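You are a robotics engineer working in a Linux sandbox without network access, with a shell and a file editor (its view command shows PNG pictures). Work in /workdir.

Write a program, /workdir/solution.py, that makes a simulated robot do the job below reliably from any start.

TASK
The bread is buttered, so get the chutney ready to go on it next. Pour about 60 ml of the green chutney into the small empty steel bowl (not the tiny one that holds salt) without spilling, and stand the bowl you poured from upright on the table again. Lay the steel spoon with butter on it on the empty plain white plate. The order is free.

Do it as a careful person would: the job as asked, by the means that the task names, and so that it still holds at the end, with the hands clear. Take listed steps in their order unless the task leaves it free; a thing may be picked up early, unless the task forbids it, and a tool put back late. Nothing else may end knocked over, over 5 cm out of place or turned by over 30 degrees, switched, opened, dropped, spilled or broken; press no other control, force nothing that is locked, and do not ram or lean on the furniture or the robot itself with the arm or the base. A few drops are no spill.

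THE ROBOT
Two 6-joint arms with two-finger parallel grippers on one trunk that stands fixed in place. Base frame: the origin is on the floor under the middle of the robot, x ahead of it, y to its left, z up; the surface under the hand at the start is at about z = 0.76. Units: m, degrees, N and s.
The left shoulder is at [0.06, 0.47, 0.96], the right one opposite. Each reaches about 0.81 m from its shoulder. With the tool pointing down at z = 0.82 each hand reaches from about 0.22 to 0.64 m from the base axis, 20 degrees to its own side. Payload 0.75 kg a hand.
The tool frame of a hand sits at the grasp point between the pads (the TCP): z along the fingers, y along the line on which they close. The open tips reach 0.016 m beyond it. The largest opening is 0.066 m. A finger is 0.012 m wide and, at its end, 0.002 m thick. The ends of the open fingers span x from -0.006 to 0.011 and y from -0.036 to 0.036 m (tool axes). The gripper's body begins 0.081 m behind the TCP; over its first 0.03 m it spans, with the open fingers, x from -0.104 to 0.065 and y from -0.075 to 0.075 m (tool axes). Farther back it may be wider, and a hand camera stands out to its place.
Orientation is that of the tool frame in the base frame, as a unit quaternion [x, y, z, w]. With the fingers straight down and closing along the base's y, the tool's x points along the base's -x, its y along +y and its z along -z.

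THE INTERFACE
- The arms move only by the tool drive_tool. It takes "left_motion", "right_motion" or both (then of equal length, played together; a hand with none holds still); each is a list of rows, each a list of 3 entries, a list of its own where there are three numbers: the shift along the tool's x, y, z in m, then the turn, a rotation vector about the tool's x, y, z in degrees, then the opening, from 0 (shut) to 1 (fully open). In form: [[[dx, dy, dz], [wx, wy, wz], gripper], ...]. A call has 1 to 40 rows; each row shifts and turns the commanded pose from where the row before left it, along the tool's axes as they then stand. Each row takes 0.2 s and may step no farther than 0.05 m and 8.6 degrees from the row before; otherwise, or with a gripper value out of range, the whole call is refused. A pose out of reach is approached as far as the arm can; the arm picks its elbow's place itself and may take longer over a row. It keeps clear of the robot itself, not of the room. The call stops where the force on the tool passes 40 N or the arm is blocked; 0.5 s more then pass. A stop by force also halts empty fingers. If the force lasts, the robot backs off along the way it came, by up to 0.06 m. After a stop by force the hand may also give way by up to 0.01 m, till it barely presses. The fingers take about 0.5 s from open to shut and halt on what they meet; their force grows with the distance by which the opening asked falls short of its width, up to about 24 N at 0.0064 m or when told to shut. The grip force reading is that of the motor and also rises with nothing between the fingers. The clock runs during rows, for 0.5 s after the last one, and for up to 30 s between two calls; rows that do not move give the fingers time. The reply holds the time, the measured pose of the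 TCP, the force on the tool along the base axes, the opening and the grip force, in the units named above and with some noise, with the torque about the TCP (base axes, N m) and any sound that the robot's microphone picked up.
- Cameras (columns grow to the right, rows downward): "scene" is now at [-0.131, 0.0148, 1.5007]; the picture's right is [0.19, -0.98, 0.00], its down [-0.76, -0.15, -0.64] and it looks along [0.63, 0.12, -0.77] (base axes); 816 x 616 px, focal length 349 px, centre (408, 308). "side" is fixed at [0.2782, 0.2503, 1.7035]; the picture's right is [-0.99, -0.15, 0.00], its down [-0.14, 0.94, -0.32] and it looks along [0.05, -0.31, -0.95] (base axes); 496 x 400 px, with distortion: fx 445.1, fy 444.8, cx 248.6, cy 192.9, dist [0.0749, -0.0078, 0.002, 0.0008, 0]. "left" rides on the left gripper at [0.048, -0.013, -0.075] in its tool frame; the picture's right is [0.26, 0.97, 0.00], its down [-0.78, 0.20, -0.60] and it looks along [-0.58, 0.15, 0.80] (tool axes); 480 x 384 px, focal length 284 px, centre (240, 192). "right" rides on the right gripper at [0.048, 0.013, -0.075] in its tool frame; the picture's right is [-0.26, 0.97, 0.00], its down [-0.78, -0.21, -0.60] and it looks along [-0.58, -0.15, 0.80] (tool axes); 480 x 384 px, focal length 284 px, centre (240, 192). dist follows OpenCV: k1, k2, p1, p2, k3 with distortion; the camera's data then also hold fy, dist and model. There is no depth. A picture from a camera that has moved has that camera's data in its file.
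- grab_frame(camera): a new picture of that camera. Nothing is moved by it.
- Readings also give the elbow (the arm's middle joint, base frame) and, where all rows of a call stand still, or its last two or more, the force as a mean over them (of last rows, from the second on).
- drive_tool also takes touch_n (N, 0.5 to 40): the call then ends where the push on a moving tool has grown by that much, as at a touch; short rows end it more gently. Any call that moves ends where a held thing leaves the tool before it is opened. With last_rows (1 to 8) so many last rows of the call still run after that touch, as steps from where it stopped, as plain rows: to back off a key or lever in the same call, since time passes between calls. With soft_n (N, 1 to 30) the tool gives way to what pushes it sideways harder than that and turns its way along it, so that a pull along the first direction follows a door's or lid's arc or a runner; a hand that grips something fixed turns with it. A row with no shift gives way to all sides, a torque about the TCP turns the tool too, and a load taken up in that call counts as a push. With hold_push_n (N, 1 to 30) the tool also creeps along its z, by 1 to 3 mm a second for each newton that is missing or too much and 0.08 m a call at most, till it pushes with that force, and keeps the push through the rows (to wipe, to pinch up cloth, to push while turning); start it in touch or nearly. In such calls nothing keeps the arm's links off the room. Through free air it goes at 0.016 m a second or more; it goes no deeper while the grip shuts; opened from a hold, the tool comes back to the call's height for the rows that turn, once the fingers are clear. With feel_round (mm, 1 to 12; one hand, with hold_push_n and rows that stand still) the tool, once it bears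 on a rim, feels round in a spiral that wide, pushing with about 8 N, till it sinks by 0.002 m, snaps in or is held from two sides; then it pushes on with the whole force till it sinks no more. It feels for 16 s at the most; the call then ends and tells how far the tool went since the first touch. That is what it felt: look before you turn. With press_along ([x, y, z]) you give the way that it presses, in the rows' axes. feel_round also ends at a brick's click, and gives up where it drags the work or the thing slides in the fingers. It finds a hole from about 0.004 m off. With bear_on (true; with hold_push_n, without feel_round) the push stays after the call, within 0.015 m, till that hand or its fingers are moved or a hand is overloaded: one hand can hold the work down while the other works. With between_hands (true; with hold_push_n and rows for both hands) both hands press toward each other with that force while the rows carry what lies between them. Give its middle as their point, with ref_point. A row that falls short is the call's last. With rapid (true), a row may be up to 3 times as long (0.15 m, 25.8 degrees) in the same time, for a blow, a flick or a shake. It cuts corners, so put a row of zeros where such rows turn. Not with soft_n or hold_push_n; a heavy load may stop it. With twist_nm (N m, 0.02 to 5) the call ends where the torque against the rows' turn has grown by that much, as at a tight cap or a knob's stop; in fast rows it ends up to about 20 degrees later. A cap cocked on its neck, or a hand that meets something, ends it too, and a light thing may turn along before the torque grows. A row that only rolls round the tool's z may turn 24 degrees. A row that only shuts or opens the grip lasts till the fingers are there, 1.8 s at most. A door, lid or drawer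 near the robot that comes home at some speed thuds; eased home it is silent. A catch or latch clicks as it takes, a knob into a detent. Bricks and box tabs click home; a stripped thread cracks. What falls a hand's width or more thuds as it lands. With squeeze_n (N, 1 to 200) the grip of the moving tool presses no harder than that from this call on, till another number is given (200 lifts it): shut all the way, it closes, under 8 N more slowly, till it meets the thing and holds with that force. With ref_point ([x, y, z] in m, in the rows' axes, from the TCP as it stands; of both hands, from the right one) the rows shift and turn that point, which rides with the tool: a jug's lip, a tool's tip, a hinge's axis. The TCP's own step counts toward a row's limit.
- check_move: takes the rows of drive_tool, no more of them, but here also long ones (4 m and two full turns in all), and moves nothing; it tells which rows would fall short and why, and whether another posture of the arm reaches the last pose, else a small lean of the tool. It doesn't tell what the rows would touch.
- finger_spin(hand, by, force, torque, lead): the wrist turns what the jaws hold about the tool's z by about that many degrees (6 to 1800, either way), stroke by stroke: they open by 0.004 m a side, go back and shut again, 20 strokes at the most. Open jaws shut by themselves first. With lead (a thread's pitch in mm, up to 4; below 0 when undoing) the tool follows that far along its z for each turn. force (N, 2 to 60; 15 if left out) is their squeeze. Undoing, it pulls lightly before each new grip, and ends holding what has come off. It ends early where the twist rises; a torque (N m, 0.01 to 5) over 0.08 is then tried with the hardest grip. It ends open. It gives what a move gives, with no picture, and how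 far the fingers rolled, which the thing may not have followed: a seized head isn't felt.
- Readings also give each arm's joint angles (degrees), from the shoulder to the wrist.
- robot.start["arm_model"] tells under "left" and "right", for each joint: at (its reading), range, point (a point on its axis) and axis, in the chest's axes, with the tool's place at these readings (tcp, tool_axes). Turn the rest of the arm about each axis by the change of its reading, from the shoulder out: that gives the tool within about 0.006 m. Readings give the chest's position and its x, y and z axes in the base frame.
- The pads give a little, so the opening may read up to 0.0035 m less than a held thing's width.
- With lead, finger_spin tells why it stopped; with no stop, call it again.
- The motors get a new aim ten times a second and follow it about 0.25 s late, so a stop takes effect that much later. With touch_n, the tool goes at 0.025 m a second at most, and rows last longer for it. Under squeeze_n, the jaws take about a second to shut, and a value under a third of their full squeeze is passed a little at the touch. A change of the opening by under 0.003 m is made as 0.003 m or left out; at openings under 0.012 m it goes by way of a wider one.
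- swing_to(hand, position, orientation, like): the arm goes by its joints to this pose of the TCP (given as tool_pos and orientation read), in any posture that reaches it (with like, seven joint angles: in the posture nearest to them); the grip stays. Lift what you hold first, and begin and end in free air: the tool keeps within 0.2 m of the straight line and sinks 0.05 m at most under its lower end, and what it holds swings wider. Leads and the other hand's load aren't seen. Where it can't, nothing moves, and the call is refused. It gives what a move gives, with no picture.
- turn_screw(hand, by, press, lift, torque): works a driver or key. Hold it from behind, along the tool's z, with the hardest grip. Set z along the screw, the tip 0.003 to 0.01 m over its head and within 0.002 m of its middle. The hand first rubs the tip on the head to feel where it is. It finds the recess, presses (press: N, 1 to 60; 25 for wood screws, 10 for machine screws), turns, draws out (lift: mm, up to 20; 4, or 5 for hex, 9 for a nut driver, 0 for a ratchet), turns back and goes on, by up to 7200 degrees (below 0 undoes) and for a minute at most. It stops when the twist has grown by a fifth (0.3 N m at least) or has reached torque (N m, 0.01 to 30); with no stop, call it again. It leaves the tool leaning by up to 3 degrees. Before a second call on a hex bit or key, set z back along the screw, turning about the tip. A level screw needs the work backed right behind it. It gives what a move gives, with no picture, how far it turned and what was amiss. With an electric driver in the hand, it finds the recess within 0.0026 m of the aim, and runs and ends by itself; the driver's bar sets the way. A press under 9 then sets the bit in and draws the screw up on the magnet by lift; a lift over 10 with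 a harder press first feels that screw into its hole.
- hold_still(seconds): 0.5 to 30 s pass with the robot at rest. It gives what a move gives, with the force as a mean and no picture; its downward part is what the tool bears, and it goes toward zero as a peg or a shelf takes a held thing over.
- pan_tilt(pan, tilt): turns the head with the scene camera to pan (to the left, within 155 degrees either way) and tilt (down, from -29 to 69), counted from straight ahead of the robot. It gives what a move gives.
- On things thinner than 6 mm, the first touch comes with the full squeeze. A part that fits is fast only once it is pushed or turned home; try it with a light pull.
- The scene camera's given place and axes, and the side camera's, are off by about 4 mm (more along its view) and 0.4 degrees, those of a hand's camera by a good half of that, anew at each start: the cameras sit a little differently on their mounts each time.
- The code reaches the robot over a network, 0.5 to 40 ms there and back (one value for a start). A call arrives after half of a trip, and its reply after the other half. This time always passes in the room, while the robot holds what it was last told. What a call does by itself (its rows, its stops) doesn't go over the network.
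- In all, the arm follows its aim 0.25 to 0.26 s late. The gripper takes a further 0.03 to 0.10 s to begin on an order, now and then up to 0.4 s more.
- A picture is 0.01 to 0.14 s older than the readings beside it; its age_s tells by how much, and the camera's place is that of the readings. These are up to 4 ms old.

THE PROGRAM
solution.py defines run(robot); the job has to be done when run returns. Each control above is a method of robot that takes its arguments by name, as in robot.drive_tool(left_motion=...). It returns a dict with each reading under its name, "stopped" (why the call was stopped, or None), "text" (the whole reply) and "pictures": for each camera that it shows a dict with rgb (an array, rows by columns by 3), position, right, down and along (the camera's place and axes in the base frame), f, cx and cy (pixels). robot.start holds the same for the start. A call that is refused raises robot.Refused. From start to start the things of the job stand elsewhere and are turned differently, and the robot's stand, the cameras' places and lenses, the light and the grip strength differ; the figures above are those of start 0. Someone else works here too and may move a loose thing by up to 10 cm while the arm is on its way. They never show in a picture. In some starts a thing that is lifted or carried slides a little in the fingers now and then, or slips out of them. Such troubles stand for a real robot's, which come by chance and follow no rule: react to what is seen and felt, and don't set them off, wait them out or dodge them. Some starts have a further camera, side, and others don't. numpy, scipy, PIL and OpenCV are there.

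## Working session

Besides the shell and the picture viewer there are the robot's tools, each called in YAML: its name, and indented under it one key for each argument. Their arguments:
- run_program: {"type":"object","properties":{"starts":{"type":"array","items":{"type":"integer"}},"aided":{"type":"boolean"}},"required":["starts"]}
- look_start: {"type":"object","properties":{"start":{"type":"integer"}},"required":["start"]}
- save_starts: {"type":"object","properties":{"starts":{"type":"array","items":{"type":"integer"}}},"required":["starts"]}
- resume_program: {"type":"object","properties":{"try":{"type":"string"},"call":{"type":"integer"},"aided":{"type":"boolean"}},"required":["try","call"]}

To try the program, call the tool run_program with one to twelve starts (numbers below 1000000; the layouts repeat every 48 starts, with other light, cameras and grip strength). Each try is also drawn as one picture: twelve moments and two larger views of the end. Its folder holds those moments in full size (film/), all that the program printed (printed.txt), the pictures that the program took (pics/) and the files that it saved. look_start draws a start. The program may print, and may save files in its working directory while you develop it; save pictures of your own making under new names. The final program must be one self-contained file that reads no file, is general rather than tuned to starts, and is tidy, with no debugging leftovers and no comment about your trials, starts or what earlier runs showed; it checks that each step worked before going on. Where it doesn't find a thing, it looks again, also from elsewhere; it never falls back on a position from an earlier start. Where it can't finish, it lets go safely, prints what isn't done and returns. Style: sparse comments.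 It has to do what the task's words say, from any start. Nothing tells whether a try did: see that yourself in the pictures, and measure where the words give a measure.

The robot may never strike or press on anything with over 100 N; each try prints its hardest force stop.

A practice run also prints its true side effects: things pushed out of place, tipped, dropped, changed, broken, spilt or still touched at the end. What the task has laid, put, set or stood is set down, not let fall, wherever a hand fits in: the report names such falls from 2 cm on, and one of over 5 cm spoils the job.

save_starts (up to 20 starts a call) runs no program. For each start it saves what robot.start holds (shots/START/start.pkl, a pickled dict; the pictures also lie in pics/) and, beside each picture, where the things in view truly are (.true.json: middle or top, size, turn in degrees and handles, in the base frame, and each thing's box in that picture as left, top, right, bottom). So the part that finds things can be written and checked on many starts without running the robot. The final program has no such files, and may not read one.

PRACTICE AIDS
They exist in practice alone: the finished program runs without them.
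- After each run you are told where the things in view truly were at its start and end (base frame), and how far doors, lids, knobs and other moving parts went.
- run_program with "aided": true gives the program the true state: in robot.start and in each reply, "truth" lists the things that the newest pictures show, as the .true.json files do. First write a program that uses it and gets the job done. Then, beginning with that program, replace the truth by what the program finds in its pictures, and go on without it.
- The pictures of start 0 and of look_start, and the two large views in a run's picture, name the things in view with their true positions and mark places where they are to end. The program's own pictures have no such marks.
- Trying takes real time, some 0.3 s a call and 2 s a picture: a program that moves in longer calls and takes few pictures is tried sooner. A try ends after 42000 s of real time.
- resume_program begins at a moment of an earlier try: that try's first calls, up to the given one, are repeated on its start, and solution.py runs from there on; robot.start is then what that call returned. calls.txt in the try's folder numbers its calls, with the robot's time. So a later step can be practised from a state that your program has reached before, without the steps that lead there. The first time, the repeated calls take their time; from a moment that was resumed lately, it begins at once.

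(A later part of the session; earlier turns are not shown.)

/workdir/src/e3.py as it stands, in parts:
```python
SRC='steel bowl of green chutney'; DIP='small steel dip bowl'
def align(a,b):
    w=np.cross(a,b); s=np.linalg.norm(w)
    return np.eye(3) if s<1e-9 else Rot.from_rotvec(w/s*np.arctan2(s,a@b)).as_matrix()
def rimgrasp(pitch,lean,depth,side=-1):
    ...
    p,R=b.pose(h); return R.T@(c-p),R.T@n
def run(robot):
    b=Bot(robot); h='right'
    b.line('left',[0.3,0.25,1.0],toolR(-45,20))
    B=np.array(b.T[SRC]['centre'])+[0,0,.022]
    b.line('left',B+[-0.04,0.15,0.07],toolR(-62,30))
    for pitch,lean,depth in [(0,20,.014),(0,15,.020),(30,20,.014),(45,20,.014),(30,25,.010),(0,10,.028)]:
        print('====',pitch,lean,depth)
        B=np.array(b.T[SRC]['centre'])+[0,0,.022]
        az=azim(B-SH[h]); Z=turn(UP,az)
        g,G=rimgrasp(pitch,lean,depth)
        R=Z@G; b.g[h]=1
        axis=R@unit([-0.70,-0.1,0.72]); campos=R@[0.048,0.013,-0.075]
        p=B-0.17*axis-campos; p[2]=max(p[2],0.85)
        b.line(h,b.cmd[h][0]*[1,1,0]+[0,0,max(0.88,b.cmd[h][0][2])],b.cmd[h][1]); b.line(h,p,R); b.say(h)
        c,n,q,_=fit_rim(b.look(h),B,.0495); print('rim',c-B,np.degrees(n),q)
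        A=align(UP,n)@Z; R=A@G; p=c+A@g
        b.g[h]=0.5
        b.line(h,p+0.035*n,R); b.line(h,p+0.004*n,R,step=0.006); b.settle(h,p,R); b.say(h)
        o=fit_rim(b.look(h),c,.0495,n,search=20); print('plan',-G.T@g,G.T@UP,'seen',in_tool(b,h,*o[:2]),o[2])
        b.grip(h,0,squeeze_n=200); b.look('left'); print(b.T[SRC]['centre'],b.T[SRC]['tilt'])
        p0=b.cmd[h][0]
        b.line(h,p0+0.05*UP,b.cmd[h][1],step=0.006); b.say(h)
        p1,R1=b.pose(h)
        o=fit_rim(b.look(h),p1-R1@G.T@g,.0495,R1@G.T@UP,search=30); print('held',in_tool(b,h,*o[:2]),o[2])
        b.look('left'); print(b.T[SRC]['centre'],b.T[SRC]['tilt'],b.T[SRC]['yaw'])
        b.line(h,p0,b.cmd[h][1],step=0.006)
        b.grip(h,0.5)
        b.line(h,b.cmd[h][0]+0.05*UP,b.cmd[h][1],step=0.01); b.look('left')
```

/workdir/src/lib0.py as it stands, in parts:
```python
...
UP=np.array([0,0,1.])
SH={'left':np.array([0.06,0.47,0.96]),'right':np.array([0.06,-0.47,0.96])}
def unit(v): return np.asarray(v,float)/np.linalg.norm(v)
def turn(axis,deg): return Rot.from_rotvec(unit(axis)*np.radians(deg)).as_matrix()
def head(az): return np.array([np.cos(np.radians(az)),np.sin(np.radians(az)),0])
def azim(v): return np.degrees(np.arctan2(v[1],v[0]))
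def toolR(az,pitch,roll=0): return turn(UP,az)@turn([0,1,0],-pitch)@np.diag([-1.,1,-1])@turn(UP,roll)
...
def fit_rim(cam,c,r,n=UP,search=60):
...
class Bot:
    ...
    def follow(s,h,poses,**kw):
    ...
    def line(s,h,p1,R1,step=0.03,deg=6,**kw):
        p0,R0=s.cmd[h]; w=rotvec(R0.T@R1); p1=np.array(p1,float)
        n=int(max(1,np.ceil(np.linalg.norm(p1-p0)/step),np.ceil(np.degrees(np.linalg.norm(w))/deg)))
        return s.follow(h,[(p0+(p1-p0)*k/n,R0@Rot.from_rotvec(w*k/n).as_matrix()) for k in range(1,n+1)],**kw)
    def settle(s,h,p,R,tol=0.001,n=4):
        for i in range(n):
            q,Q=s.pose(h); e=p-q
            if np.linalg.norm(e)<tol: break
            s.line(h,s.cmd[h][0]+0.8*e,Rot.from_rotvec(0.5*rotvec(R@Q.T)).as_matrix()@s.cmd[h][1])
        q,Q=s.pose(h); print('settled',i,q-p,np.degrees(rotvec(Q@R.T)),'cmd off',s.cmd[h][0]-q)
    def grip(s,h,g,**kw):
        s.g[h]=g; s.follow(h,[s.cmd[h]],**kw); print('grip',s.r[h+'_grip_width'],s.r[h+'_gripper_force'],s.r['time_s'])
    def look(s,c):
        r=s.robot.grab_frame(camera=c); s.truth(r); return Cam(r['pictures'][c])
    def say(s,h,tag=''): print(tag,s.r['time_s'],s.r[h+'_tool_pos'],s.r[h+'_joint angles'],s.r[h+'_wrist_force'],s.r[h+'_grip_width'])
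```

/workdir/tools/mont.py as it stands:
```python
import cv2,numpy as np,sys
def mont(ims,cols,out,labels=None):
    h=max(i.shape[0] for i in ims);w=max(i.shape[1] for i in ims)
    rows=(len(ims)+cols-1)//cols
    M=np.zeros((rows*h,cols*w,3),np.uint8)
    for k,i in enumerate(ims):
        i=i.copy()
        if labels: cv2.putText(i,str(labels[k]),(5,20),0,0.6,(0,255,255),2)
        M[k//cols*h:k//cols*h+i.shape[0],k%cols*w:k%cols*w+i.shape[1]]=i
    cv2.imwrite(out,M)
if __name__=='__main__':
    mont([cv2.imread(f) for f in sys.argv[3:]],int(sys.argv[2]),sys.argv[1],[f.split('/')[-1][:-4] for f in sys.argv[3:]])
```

View /workdir/out/a.png

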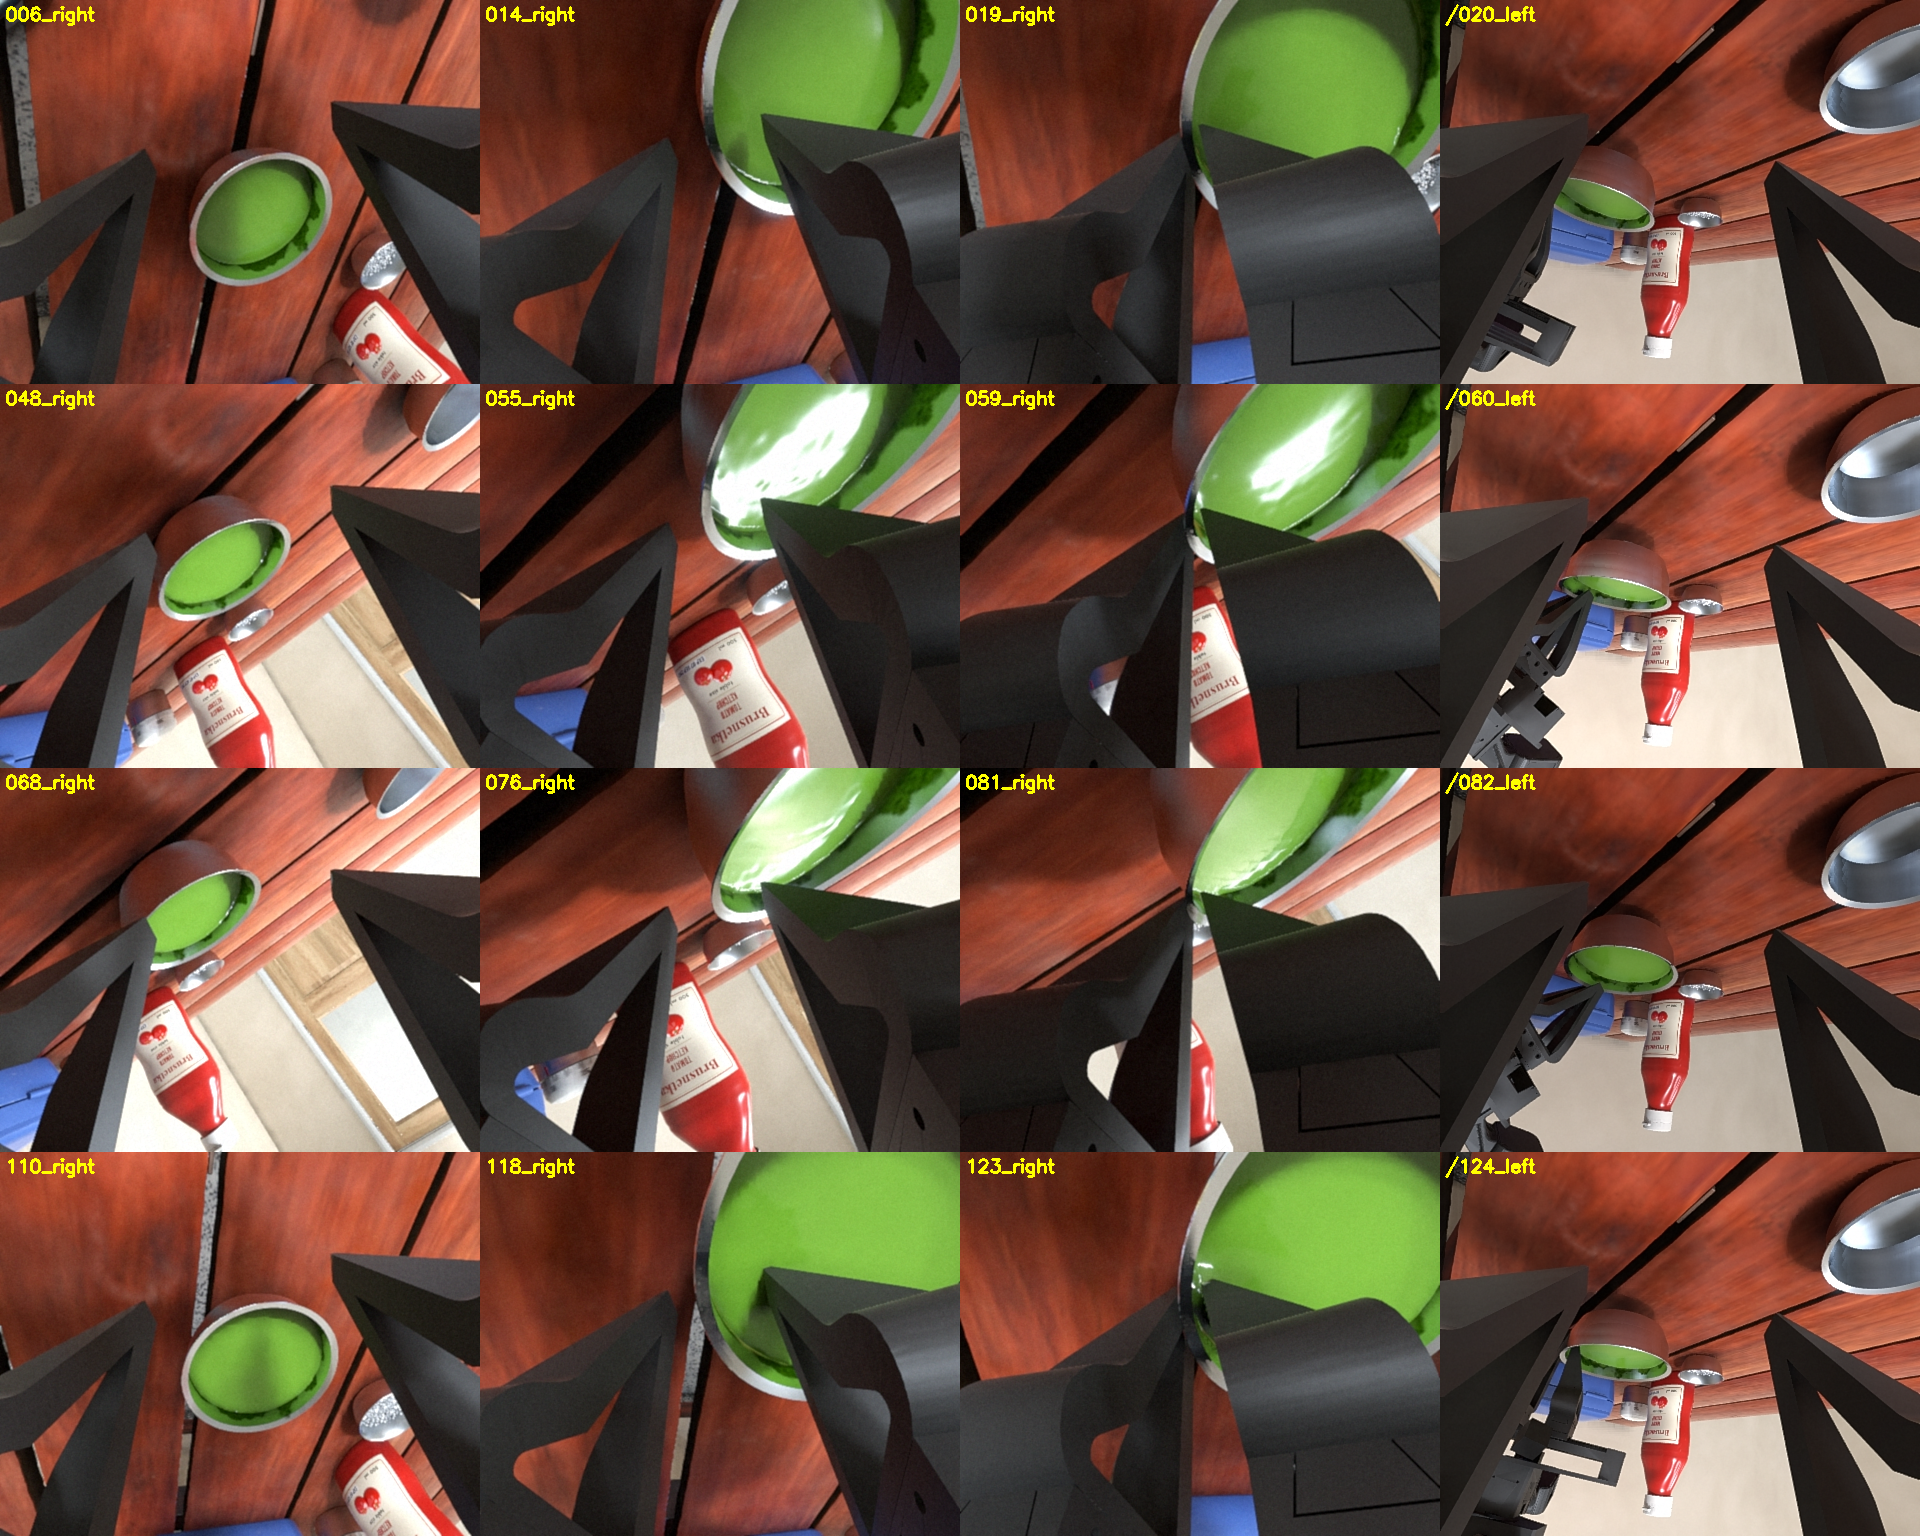

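```bash
cd /workdir; python3 - <<'E'
s=open('src/e3.py').read()
open('src/lib1.py','w').write(s[:s.index('def run(')])
E
cat > src/e4.py <<'E'
PROF=np.array([(.0497,0),(.0465,.005),(.0455,.012),(.0445,.02),(.043,.028),(.040,.037),(.035,.044),(.02,.044)])
def lip_height(th,back,gap=0.007):
    t=np.radians(np.arange(0,360,4)); pr=np.c_[np.interp(np.arange(0,7.01,.25),range(8),PROF[:,0]),np.interp(np.arange(0,7.01,.25),range(8),PROF[:,1])]
    P=np.stack([pr[:,:1]*np.cos(t)-.0495,pr[:,:1]*np.sin(t),-pr[:,1:]+0*t],-1).reshape(-1,3)@turn([0,1,0],th).T
    r=np.hypot(P[:,0]-back,P[:,1]); d=np.abs(r-.037)-.002
    m=d<gap
    return (-P[m,2]+np.sqrt(gap**2-np.maximum(d[m],0)**2)).max()
def run(robot):
    b=Bot(robot); h='right'
    b.line('left',[0.3,0.25,1.0],toolR(-45,20))
    B=np.array(b.T[SRC]['centre'])+[0,0,.022]; D=np.array(b.T[DIP]['centre'])+[0,0,.018]
    pitch,lean,depth=15,14,.016
    az=azim(B-SH[h]); Z=turn(UP,az)
    g,G=rimgrasp(pitch,lean,depth)
    R=Z@G; b.g[h]=1
    axis=R@unit([-0.70,-0.1,0.72]); campos=R@[0.048,0.013,-0.075]
    p=B-0.17*axis-campos; p[2]=max(p[2],0.85)
    b.line(h,p+0.05*UP,R); b.line(h,p,R); b.say(h)
    c,n,q,_=fit_rim(b.look(h),B,.0495); print('rim',c-B,np.degrees(n),q)
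    A=align(UP,n)@Z; R=A@G; p=c+A@g
    b.g[h]=0.5
    b.line(h,p+0.035*n,R); b.line(h,p+0.004*n,R,step=0.006); b.settle(h,p,R); b.say(h)
    b.grip(h,0,squeeze_n=200)
    p0,R0=b.cmd[h]
    b.line(h,p0+0.07*UP,R0,step=0.006); b.say(h)
    uL=unit((D-SH['left'])*[1,1,0]); RL=toolR(azim(uL),15)
    b.line('left',D-0.16*uL+0.17*UP-RL@[0.048,-0.013,-0.075],RL); b.say('left')
    b.look('left'); print(b.T[SRC])
    tiltfix=align(UP,n); off=c-B+[0,0,0.008]
    azD=azim(D-SH[h]); back=0.008
    def pose(th,extra=0):
        Zd=turn(UP,azD); d=Zd[:,1]
        T=tiltfix@turn(np.cross(UP,d),th)@Zd
        lip=D-back*d+(lip_height(th,back)+extra)*UP+off
        return lip+T@(g-[0,.0495,0]),T@G
    b.line(h,*pose(0,0.01),step=0.01,deg=3); b.say(h)
    b.look('left'); print(b.T[SRC]); 
    want=D-(back+.0495)*head(azD+90)+(lip_height(0,back)+0.01-.022)*UP
    print('err',np.array(b.T[SRC]['centre'])-want); off-=np.array(b.T[SRC]['centre'])-want
    th=0
    for t1 in [12,18,22,26,30,34,38,42,46]:
        b.follow(h,[pose(t) for t in np.linspace(th,t1,int(t1-th)+1)[1:]]); th=t1
        b.look('left'); b.robot.hold_still(seconds=2); b.look('left'); b.say(h,th); print(b.T[SRC],b.T[DIP])
        if t1 in(22,38): b.look('right'); b.look('scene')
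    b.follow(h,[pose(t) for t in np.linspace(th,0,16)[1:]]); b.look('left')
    b.line(h,p0+0.07*UP,R0,step=0.01,deg=3)
    b.line(h,p0,R0,step=0.006)
    b.grip(h,0.5)
    b.line(h,b.cmd[h][0]+0.08*UP,b.cmd[h][1],step=0.01)
    b.line('left',D-0.10*uL+0.11*UP-RL@[0.048,-0.013,-0.075],RL); b.look('left')
E
cat src/lib0.py src/lib1.py src/e4.py > solution.py; python3 -c "
from solution import *
print([(t,round(lip_height(t,.008),4)) for t in range(0,70,10)])"
```

```text
[(0, np.float64(0.051)), (10, np.float64(0.0474)), (20, np.float64(0.0434)), (30, np.float64(0.0369)), (40, np.float64(0.0294)), (50, np.float64(0.0226)), (60, np.float64(0.0162))]
```

run_program:
  starts: [0]
  aided: true

```text
start 0: the program ran to its end; ended at 73 s after 64 calls; force stops 1, the hardest at 40 N; side effects: dip bowl was pushed out of place; picture: runs/006_start0/film.png
truly, at the start (base frame, m): steel bowl of green chutney middle [0.489, -0.192, 0.782], turned -155.0 degrees; small steel dip bowl middle [0.553, 0.001, 0.778], turned -32.0 degrees; plank table top [0.47, -0.1, 0.76], turned -90.0 degrees; steel butter spoon middle [0.303, -0.231, 0.766], turned 77.0 degrees; side plate middle [0.36, 0.165, 0.77], turned -90.0 degrees; butter-smeared bread slice middle [0.312, -0.033, 0.786]; bread slice middle [0.298, -0.038, 0.773]; speckled side plate middle [0.296, -0.041, 0.769], turned -90.0 degrees; tomato slice middle [0.358, 0.343, 0.774], turned -15.0 degrees; tomato slice middle [0.364, 0.352, 0.767], turned -7.0 degrees; tomato slice middle [0.295, 0.36, 0.767], turned 33.0 degrees; block of soft butter middle [0.635, 0.261, 0.777]; steel plate of salad slices middle [0.34, 0.405, 0.769], turned -90.0 degrees; tomato slice middle [0.325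, 0.413, 0.768], turned 171.0 degrees; steel butter dish middle [0.635, 0.26, 0.767], turned -90.0 degrees; cucumber slice middle [0.399, 0.428, 0.766], turned 156.0 degrees
truly, at the end (base frame, m): steel bowl of green chutney middle [0.494, -0.195, 0.782], turned -161.0 degrees; small steel dip bowl middle [0.53, 0.049, 0.778], turned -49.0 degrees; plank table top [0.47, -0.1, 0.76], turned -90.0 degrees; steel butter spoon middle [0.303, -0.231, 0.766], turned 77.0 degrees; side plate middle [0.36, 0.165, 0.77], turned -90.0 degrees; tiny steel salt bowl middle [0.652, -0.255, 0.774], turned -90.0 degrees; tomato ketchup bottle middle [0.675, -0.35, 0.858], turned -98.0 degrees; butter-smeared bread slice middle [0.312, -0.033, 0.786]; tomato ketchup bottle flip lid middle [0.675, -0.35, 0.96], turned to -0.0 degrees (shut 0.0, open 150.0); block of soft butter middle [0.635, 0.261, 0.777]; bread slice middle [0.298, -0.038, 0.773]; steel butter dish middle [0.635, 0.26, 0.767], turned -90.0 degrees; speckled side plate middle [0.296, -0.041, 0.769], turned -90.0 degrees; lunch box lid middle [0.53, -0.523, 0.827], turned to -0.0 degrees (shut 0.0, open 105.0); lunch box middle [0.53, -0.52, 0.782], turned -2.0 degrees; dial middle [0.69, -0.48, 0.808], turned to 0.0 degrees (shut 0.0, open 355.0)
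truly, parts that move: tomato ketchup bottle flip lid turns from 0 (shut) to 150 (open) degrees: -0 at the start, -0 to -0 on the way, -0 at the end; lunch box lid turns from 0 (shut) to 105 (open) degrees: -0 at the start, -0 to -0 on the way, -0 at the end; dial turns from 0 (shut) to 355 (open) degrees: 0 at the start, 0 to 0 on the way, 0 at the end
, 0.839], 'size': [0.1, 0.098, 0.044], 'yaw': -147.0, 'tilt': 23, 'foot_top_z': [0.794, 0.884]} {'name': 'small steel dip bowl', 'centre': [0.553, 0.001, 0.778], 'size': [0.078, 0.077, 0.036], 'yaw': -32.0, 'tilt': 0, 'foot_top_z': [0.76, 0.796]}
30 41.3 [0.5741, -0.079, 0.8666] [48.1, 60.2, 0.0, 37.4, -40.2, 70.5, 72.4] [-1.5, -2.7, 2.1] 0.0047
{'name': 'steel bowl of green chutney', 'centre': [0.592, -0.033, 0.841], 'size': [0.1, 0.098, 0.044], 'yaw': -146.0, 'tilt': 27, 'foot_top_z': [0.793, 0.889]} {'name': 'small steel dip bowl', 'centre': [0.553, 0.001, 0.778], 'size': [0.078, 0.077, 0.036], 'yaw': -32.0, 'tilt': 0, 'foot_top_z': [0.76, 0.796]}
34 45.1 [0.5716, -0.0787, 0.8637] [49.3, 61.3, 0.0, 37.4, -44.3, 71.6, 73.3] [-21.3, -26.3, -0.7] 0.0047
{'name': 'steel bowl of green chutney', 'centre': [0.59, -0.034, 0.838], 'size': [0.1, 0.098, 0.044], 'yaw': -145.0, 'tilt': 31, 'foot_top_z': [0.787, 0.888]} {'name': 'small steel dip bowl', 'centre': [0.553, 0.001, 0.778], 'size': [0.078, 0.077, 0.036], 'yaw': -32.0, 'tilt': 0, 'foot_top_z': [0.76, 0.796]}
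38 49.0 [0.5701, -0.0758, 0.8661] [50.5, 62.3, 0.0, 36.6, -48.6, 72.8, 74.8] [-2.0, -4.0, 2.1] 0.0047
{'name': 'steel bowl of green chutney', 'centre': [0.59, -0.032, 0.839], 'size': [0.1, 0.098, 0.044], 'yaw': -144.0, 'tilt': 35, 'foot_top_z': [0.786, 0.892]} {'name': 'small steel dip bowl', 'centre': [0.553, 0.001, 0.778], 'size': [0.078, 0.077, 0.036], 'yaw': -32.0, 'tilt': 0, 'foot_top_z': [0.76, 0.796]}
42 52.8 [0.567, -0.073, 0.8651] [51.8, 63.5, 0.0, 36.4, -52.6, 73.9, 75.7] [-22.3, -29.2, 0.8] 0.0047
{'name': 'steel bowl of green chutney', 'centre': [0.588, -0.031, 0.838], 'size': [0.1, 0.098, 0.044], 'yaw': -143.0, 'tilt': 39, 'foot_top_z': [0.783, 0.893]} {'name': 'small steel dip bowl', 'centre': [0.553, 0.001, 0.778], 'size': [0.078, 0.077, 0.036], 'yaw': -32.0, 'tilt': 0, 'foot_top_z': [0.76, 0.796]}
46 56.8 [0.5654, -0.0708, 0.8658] [52.8, 64.7, 0.0, 35.9, -56.8, 74.9, 76.7] [-19.8, -28.5, 1.2] 0.0047
{'name': 'steel bowl of green chutney', 'centre': [0.587, -0.03, 0.838], 'size': [0.1, 0.098, 0.044], 'yaw': -142.0, 'tilt': 43, 'foot_top_z': [0.781, 0.895]} {'name': 'small steel dip bowl', 'centre': [0.553, 0.001, 0.778], 'size': [0.078, 0.077, 0.036], 'yaw': -32.0, 'tilt': 0, 'foot_top_z': [0.76, 0.796]}
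STOP stopped in row 7 (right hand): the force on the tool passed its limit at 40 N (the readings are from after the stop); the commanded pose is now the measured one
grip 0.0327 0.0 69.5
```

```bash
cd /workdir; head -16 runs/006_start0/printed.txt | cut -c1-180; python3 - <<'E'
import glob,sys; sys.path.insert(0,'tools')
from mont import *
fs=[f for f in sorted(glob.glob('runs/006_start0/pics/*left.png')) if '/000' not in f]
print(len(fs))
mont([cv2.resize(cv2.imread(f)[20:290,120:380],None,fx=1.25,fy=1.25) for f in fs],6,'out/a.png',[f[-12:-4] for f in fs])
E
```

```text
 5.6 [0.4202, -0.1518, 0.8601] [46.0, 22.5, 0.0, 101.5, -17.6, 39.5, 90.2] [2.8, 3.9, 5.9] 0.0659
rim [ 0.0026 -0.0096 -0.0042] [ 1.4232  3.4896 57.1717] 0.9333333333333333
settled 3 [-0.0003 -0.0014 -0.0019] [ 0.0101  0.2482 -0.0913] cmd off [-0.0012 -0.0022 -0.0017]
 11.6 [0.4713, -0.2458, 0.8016] [32.5, 28.2, 0.0, 105.0, -17.3, 32.1, 77.7] [-2.4, -2.0, 1.7] 0.0331
grip 0.0047 23.8 12.5
 15.4 [0.4632, -0.2508, 0.8513] [32.5, 21.9, 0.0, 103.3, -13.7, 42.3, 73.3] [-1.0, -0.9, -12.0] 0.0047
 17.9 [0.4904, 0.0773, 0.9087] [42.1, 39.2, 0.0, 61.1, 0.9, 64.8, -1.8] [-16.7, 14.5, -2.1] 0.0659
{'name': 'steel bowl of green chutney', 'centre': [0.486, -0.202, 0.835], 'size': [0.1, 0.098, 0.044], 'yaw': -161.0, 'tilt': 2, 'foot_top_z': [0.81, 0.859]}
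 22.2 [0.5835, -0.0967, 0.8635] [37.6, 59.1, 0.0, 32.5, -7.2, 72.5, 60.0] [-30.2, -24.5, -3.6] 0.0047
{'name': 'steel bowl of green chutney', 'centre': [0.597, -0.046, 0.847], 'size': [0.1, 0.098, 0.044], 'yaw': -151.0, 'tilt': 3, 'foot_top_z': [0.821, 0.873]}
err [ 0.0043 -0.0054  0.012 ]
12 25.2 [0.5773, -0.0891, 0.8453] [42.2, 59.4, 0.0, 37.3, -20.7, 68.5, 65.7] [15.2, 12.9, 0.8] 0.0047
{'name': 'steel bowl of green chutney', 'centre': [0.592, -0.04, 0.824], 'size': [0.1, 0.098, 0.044], 'yaw': -149.0, 'tilt': 9, 'foot_top_z': [0.792, 0.857]} {'name': 'small steel 
18 29.4 [0.5765, -0.0859, 0.8545] [44.3, 59.4, 0.0, 37.0, -27.3, 69.4, 67.9] [-21.8, -22.4, -1.2] 0.0047
{'name': 'steel bowl of green chutney', 'centre': [0.592, -0.037, 0.833], 'size': [0.1, 0.098, 0.044], 'yaw': -148.0, 'tilt': 15, 'foot_top_z': [0.795, 0.871]} {'name': 'small stee
22 33.3 [0.5769, -0.0845, 0.861] [45.4, 59.4, 0.0, 37.2, -31.6, 69.6, 69.3] [-0.6, -1.0, 2.0] 0.0047
22
```

View /workdir/out/a.png

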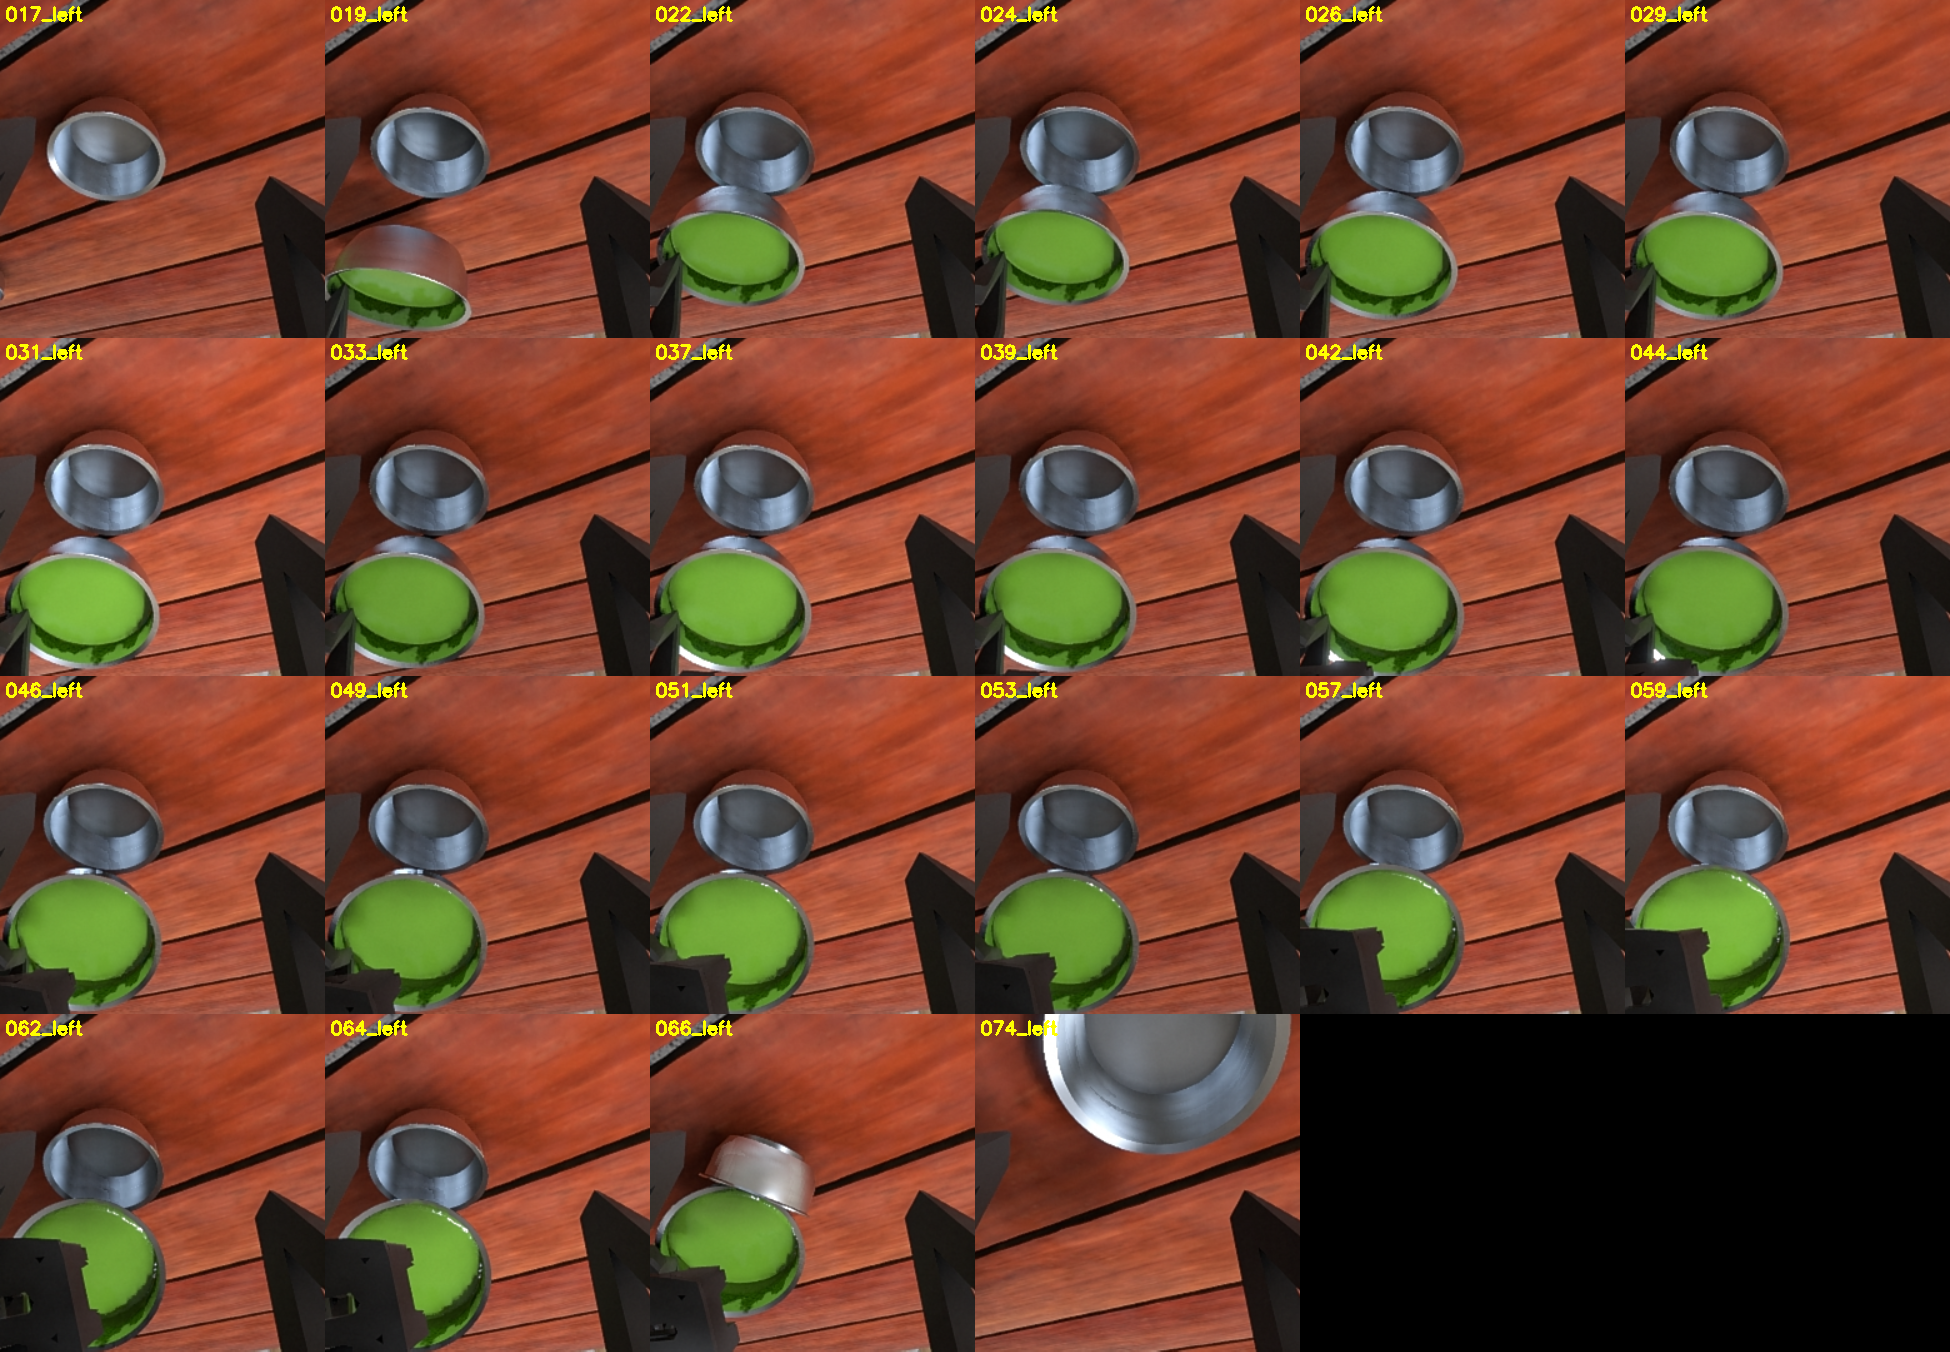

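```bash
cd /workdir; sed -n 44,64p runs/006_start0/calls.txt | tr '\n' ';'; python3 - <<'E'
import glob,sys; sys.path.insert(0,'tools')
from mont import *
fs=[f for f in sorted(glob.glob('runs/006_start0/pics/*right.png')) if '/000' not in f][-2:]
ims=[cv2.imread(f) for f in fs]
for f in sorted(glob.glob('runs/006_start0/pics/*scene.png'))[-1:]: ims.append(cv2.resize(cv2.imread(f)[170:362,340:580],None,fx=2,fy=2))
mont(ims,3,'out/a.png')
E
cat > src/e5.py <<'E'
def run(robot):
    b=Bot(robot); h='right'; b.g[h]=0
    D=np.array([0.553,0.001,0.796])
    b.line('left',b.cmd['left'][0]+[-0.05,0.12,0.03],b.cmd['left'][1])
    RL=toolR(-45,35)
    b.line('left',np.array([0.52,0.20,0.90]),toolR(-75,25)); b.say('left')
    b.look('left')
    p,R=b.pose(h); d=head(azim(D-SH[h])+90); ax=np.cross(UP,d)
    lip=D-0.008*d+0.03*UP; th=0
    for t1 in range(4,50,4):
        b.follow(h,[(lip+turn(ax,t)@(p-lip)+0.003*UP-0.0002*t*UP,turn(ax,t)@R) for t in np.linspace(th,t1,5)[1:]]); th=t1
        b.look('left'); b.robot.hold_still(seconds=3); b.look('left'); b.say(h,th); print(b.T[SRC]['centre'],b.T[SRC]['tilt'],b.T[DIP]['centre'],[k for k in b.r if 'sound' in k])
        if t1%16==0: b.look('right'); b.look('scene')
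E
cat src/lib0.py src/lib1.py src/e5.py > solution.py
```

```text
44 49.0 s grab_frame;45 51.5 s hold_still;46 51.5 s grab_frame;47 51.5 s grab_frame;48 51.5 s grab_frame;49 52.8 s drive_tool;50 52.8 s grab_frame;51 55.4 s hold_still;52 55.4 s grab_frame;53 56.8 s drive_tool;54 56.8 s grab_frame;55 59.3 s hold_still;56 59.3 s grab_frame;57 61.1 s drive_tool;58 61.1 s grab_frame;59 65.6 s drive_tool;60 68.5 s drive_tool;61 69.5 s drive_tool;62 71.6 s drive_tool;63 72.7 s drive_tool;64 72.7 s grab_frame;
```

View /workdir/out/a.png

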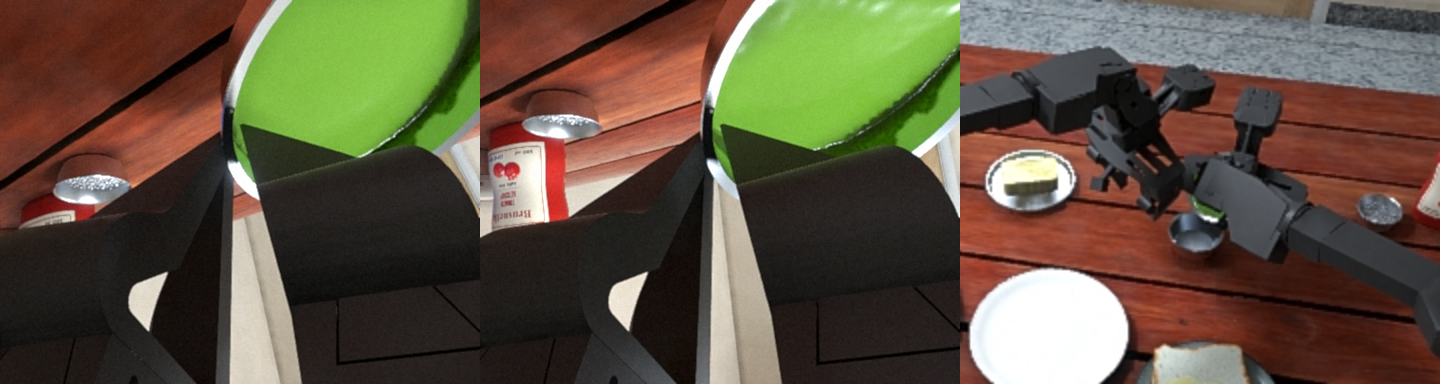

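resume_program:
  try: "runs/006_start0"
  call: 55
  aided: true

```text
start 0: the program ran to its end; ended at 121 s after 57 calls; force stops 0; side effects: chutney bowl tipped; chutney bowl is still touched; chutney bowl does not stay where it was left; picture: runs/007_start0/film.png
truly, at the start (base frame, m): steel bowl of green chutney middle [0.489, -0.192, 0.782], turned -155.0 degrees; small steel dip bowl middle [0.553, 0.001, 0.778], turned -32.0 degrees; plank table top [0.47, -0.1, 0.76], turned -90.0 degrees; steel butter spoon middle [0.303, -0.231, 0.766], turned 77.0 degrees; side plate middle [0.36, 0.165, 0.77], turned -90.0 degrees; butter-smeared bread slice middle [0.312, -0.033, 0.786]; bread slice middle [0.298, -0.038, 0.773]; speckled side plate middle [0.296, -0.041, 0.769], turned -90.0 degrees; tomato slice middle [0.358, 0.343, 0.774], turned -15.0 degrees; tomato slice middle [0.364, 0.352, 0.767], turned -7.0 degrees; tomato slice middle [0.295, 0.36, 0.767], turned 33.0 degrees; block of soft butter middle [0.635, 0.261, 0.777]; steel plate of salad slices middle [0.34, 0.405, 0.769], turned -90.0 degrees; tomato slice middle [0.325, 0.413, 0.768], turned 171.0 degrees; steel butter dish middle [0.635, 0.26, 0.767], turned -90.0 degrees; cucumber slice middle [0.399, 0.428, 0.766], turned 156.0 degrees
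truly, at the end (base frame, m): steel bowl of green chutney middle [0.565, -0.032, 0.867], turned -133.0 degrees; small steel dip bowl middle [0.553, 0.001, 0.778], turned -32.0 degrees; plank table top [0.47, -0.1, 0.76], turned -90.0 degrees; steel butter spoon middle [0.303, -0.231, 0.766], turned 77.0 degrees; side plate middle [0.36, 0.165, 0.77], turned -90.0 degrees; block of soft butter middle [0.635, 0.261, 0.777]; steel butter dish middle [0.635, 0.26, 0.767], turned -90.0 degrees; butter-smeared bread slice middle [0.312, -0.033, 0.786]; tomato slice middle [0.358, 0.343, 0.774], turned -15.0 degrees; tomato slice middle [0.364, 0.352, 0.767], turned -7.0 degrees; bread slice middle [0.298, -0.038, 0.773]; speckled side plate middle [0.296, -0.041, 0.769], turned -90.0 degrees; tiny steel salt bowl middle [0.652, -0.255, 0.774], turned -90.0 degrees; cucumber slice middle [0.399, 0.428, 0.766], turned 156.0 degrees; steel plate of salad slices middle [0.34, 0.405, 0.769], turned -90.0 degrees; tomato slice middle [0.295, 0.36, 0.767], turned 33.0 degrees
truly, parts that move: tomato ketchup bottle flip lid turns from 0 (shut) to 150 (open) degrees: -0 at the start, -0 to -0 on the way, -0 at the end; lunch box lid turns from 0 (shut) to 105 (open) degrees: -0 at the start, -0 to -0 on the way, -0 at the end
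 62.5 [0.5172, 0.1984, 0.9032] [23.7, 28.5, 0.0, 83.1, 23.7, 54.4, -62.7] [-16.9, 6.4, -2.3] 0.0659
4 64.1 [0.564, -0.068, 0.8729] [53.8, 65.8, 0.0, 34.6, -60.6, 76.4, 77.3] [-13.9, -20.6, 2.2] 0.0047
[0.587, -0.028, 0.844] 46 [0.553, 0.001, 0.778] []
8 68.9 [0.5614, -0.0661, 0.874] [54.7, 67.9, 0.0, 32.1, -64.0, 78.7, 77.0] [-20.6, -30.7, 2.6] 0.0047
[0.586, -0.028, 0.846] 50 [0.553, 0.001, 0.778] []
12 73.9 [0.5596, -0.0631, 0.8788] [55.6, 69.7, 0.0, 30.1, -67.8, 80.4, 76.5] [-5.3, -10.8, 1.1] 0.0047
[0.585, -0.027, 0.85] 54 [0.553, 0.001, 0.778] []
16 78.9 [0.5564, -0.0621, 0.8813] [56.4, 70.5, 0.0, 30.2, -71.6, 81.6, 77.3] [1.1, -1.0, 2.4] 0.0047
[0.584, -0.027, 0.852] 58 [0.553, 0.001, 0.778] []
20 83.8 [0.5537, -0.061, 0.8853] [56.9, 70.4, 0.0, 31.5, -74.5, 82.1, 78.3] [6.0, 5.7, 2.0] 0.0047
[0.582, -0.027, 0.856] 61 [0.553, 0.001, 0.778] []
24 88.2 [0.5527, -0.0616, 0.885] [57.1, 70.4, 0.0, 32.2, -75.6, 82.4, 78.8] [4.4, 5.6, 1.2] 0.0047
[0.581, -0.027, 0.857] 62 [0.553, 0.001, 0.778] []
28 93.1 [0.5501, -0.0617, 0.887] [57.5, 70.6, 0.0, 33.1, -78.1, 83.1, 79.6] [4.7, 6.3, 1.6] 0.0047
[0.579, -0.028, 0.858] 65 [0.553, 0.001, 0.778] []
32 97.9 [0.5458, -0.061, 0.888] [58.1, 70.6, 0.0, 34.9, -81.2, 83.9, 81.0] [6.0, 7.4, 1.9] 0.0046
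[0.576, -0.028, 0.86] 68 [0.553, 0.001, 0.778] []
36 103.0 [0.5425, -0.0616, 0.8856] [58.5, 70.6, 0.0, 37.4, -84.1, 84.4, 82.5] [8.8, 11.8, -1.6] 0.0046
[0.573, -0.03, 0.857] 70 [0.553, 0.001, 0.778] []
40 107.9 [0.5386, -0.0618, 0.8902] [58.9, 70.6, 0.0, 38.3, -86.6, 85.7, 83.3] [2.7, 3.3, 2.8] 0.0046
[0.571, -0.03, 0.863] 73 [0.553, 0.001, 0.778] []
44 112.8 [0.536, -0.0628, 0.8882] [59.1, 70.6, 0.0, 40.1, -88.4, 86.2, 84.0] [0.1, -1.3, 2.0] 0.0046
[0.568, -0.032, 0.861] 75 [0.553, 0.001, 0.778] []
48 117.6 [0.5316, -0.0614, 0.8936] [59.5, 70.7, 0.0, 40.8, -91.0, 87.5, 84.5] [-1.5, -4.5, 3.3] 0.0046
[0.565, -0.032, 0.867] 78 [0.553, 0.001, 0.778] []
```

```bash
cd /workdir; python3 - <<'E'
import glob,sys; sys.path.insert(0,'tools')
from mont import *
fs=[f for f in sorted(glob.glob('runs/007_start0/pics/*left.png')) if '/000' not in f]
print(len(fs))
fs=fs[2::2]
mont([cv2.resize(cv2.imread(f)[0:230,130:380],None,fx=1.6,fy=1.6) for f in fs],4,'out/a.png',[f[-12:-4] for f in fs])
E
```

```text
25
```

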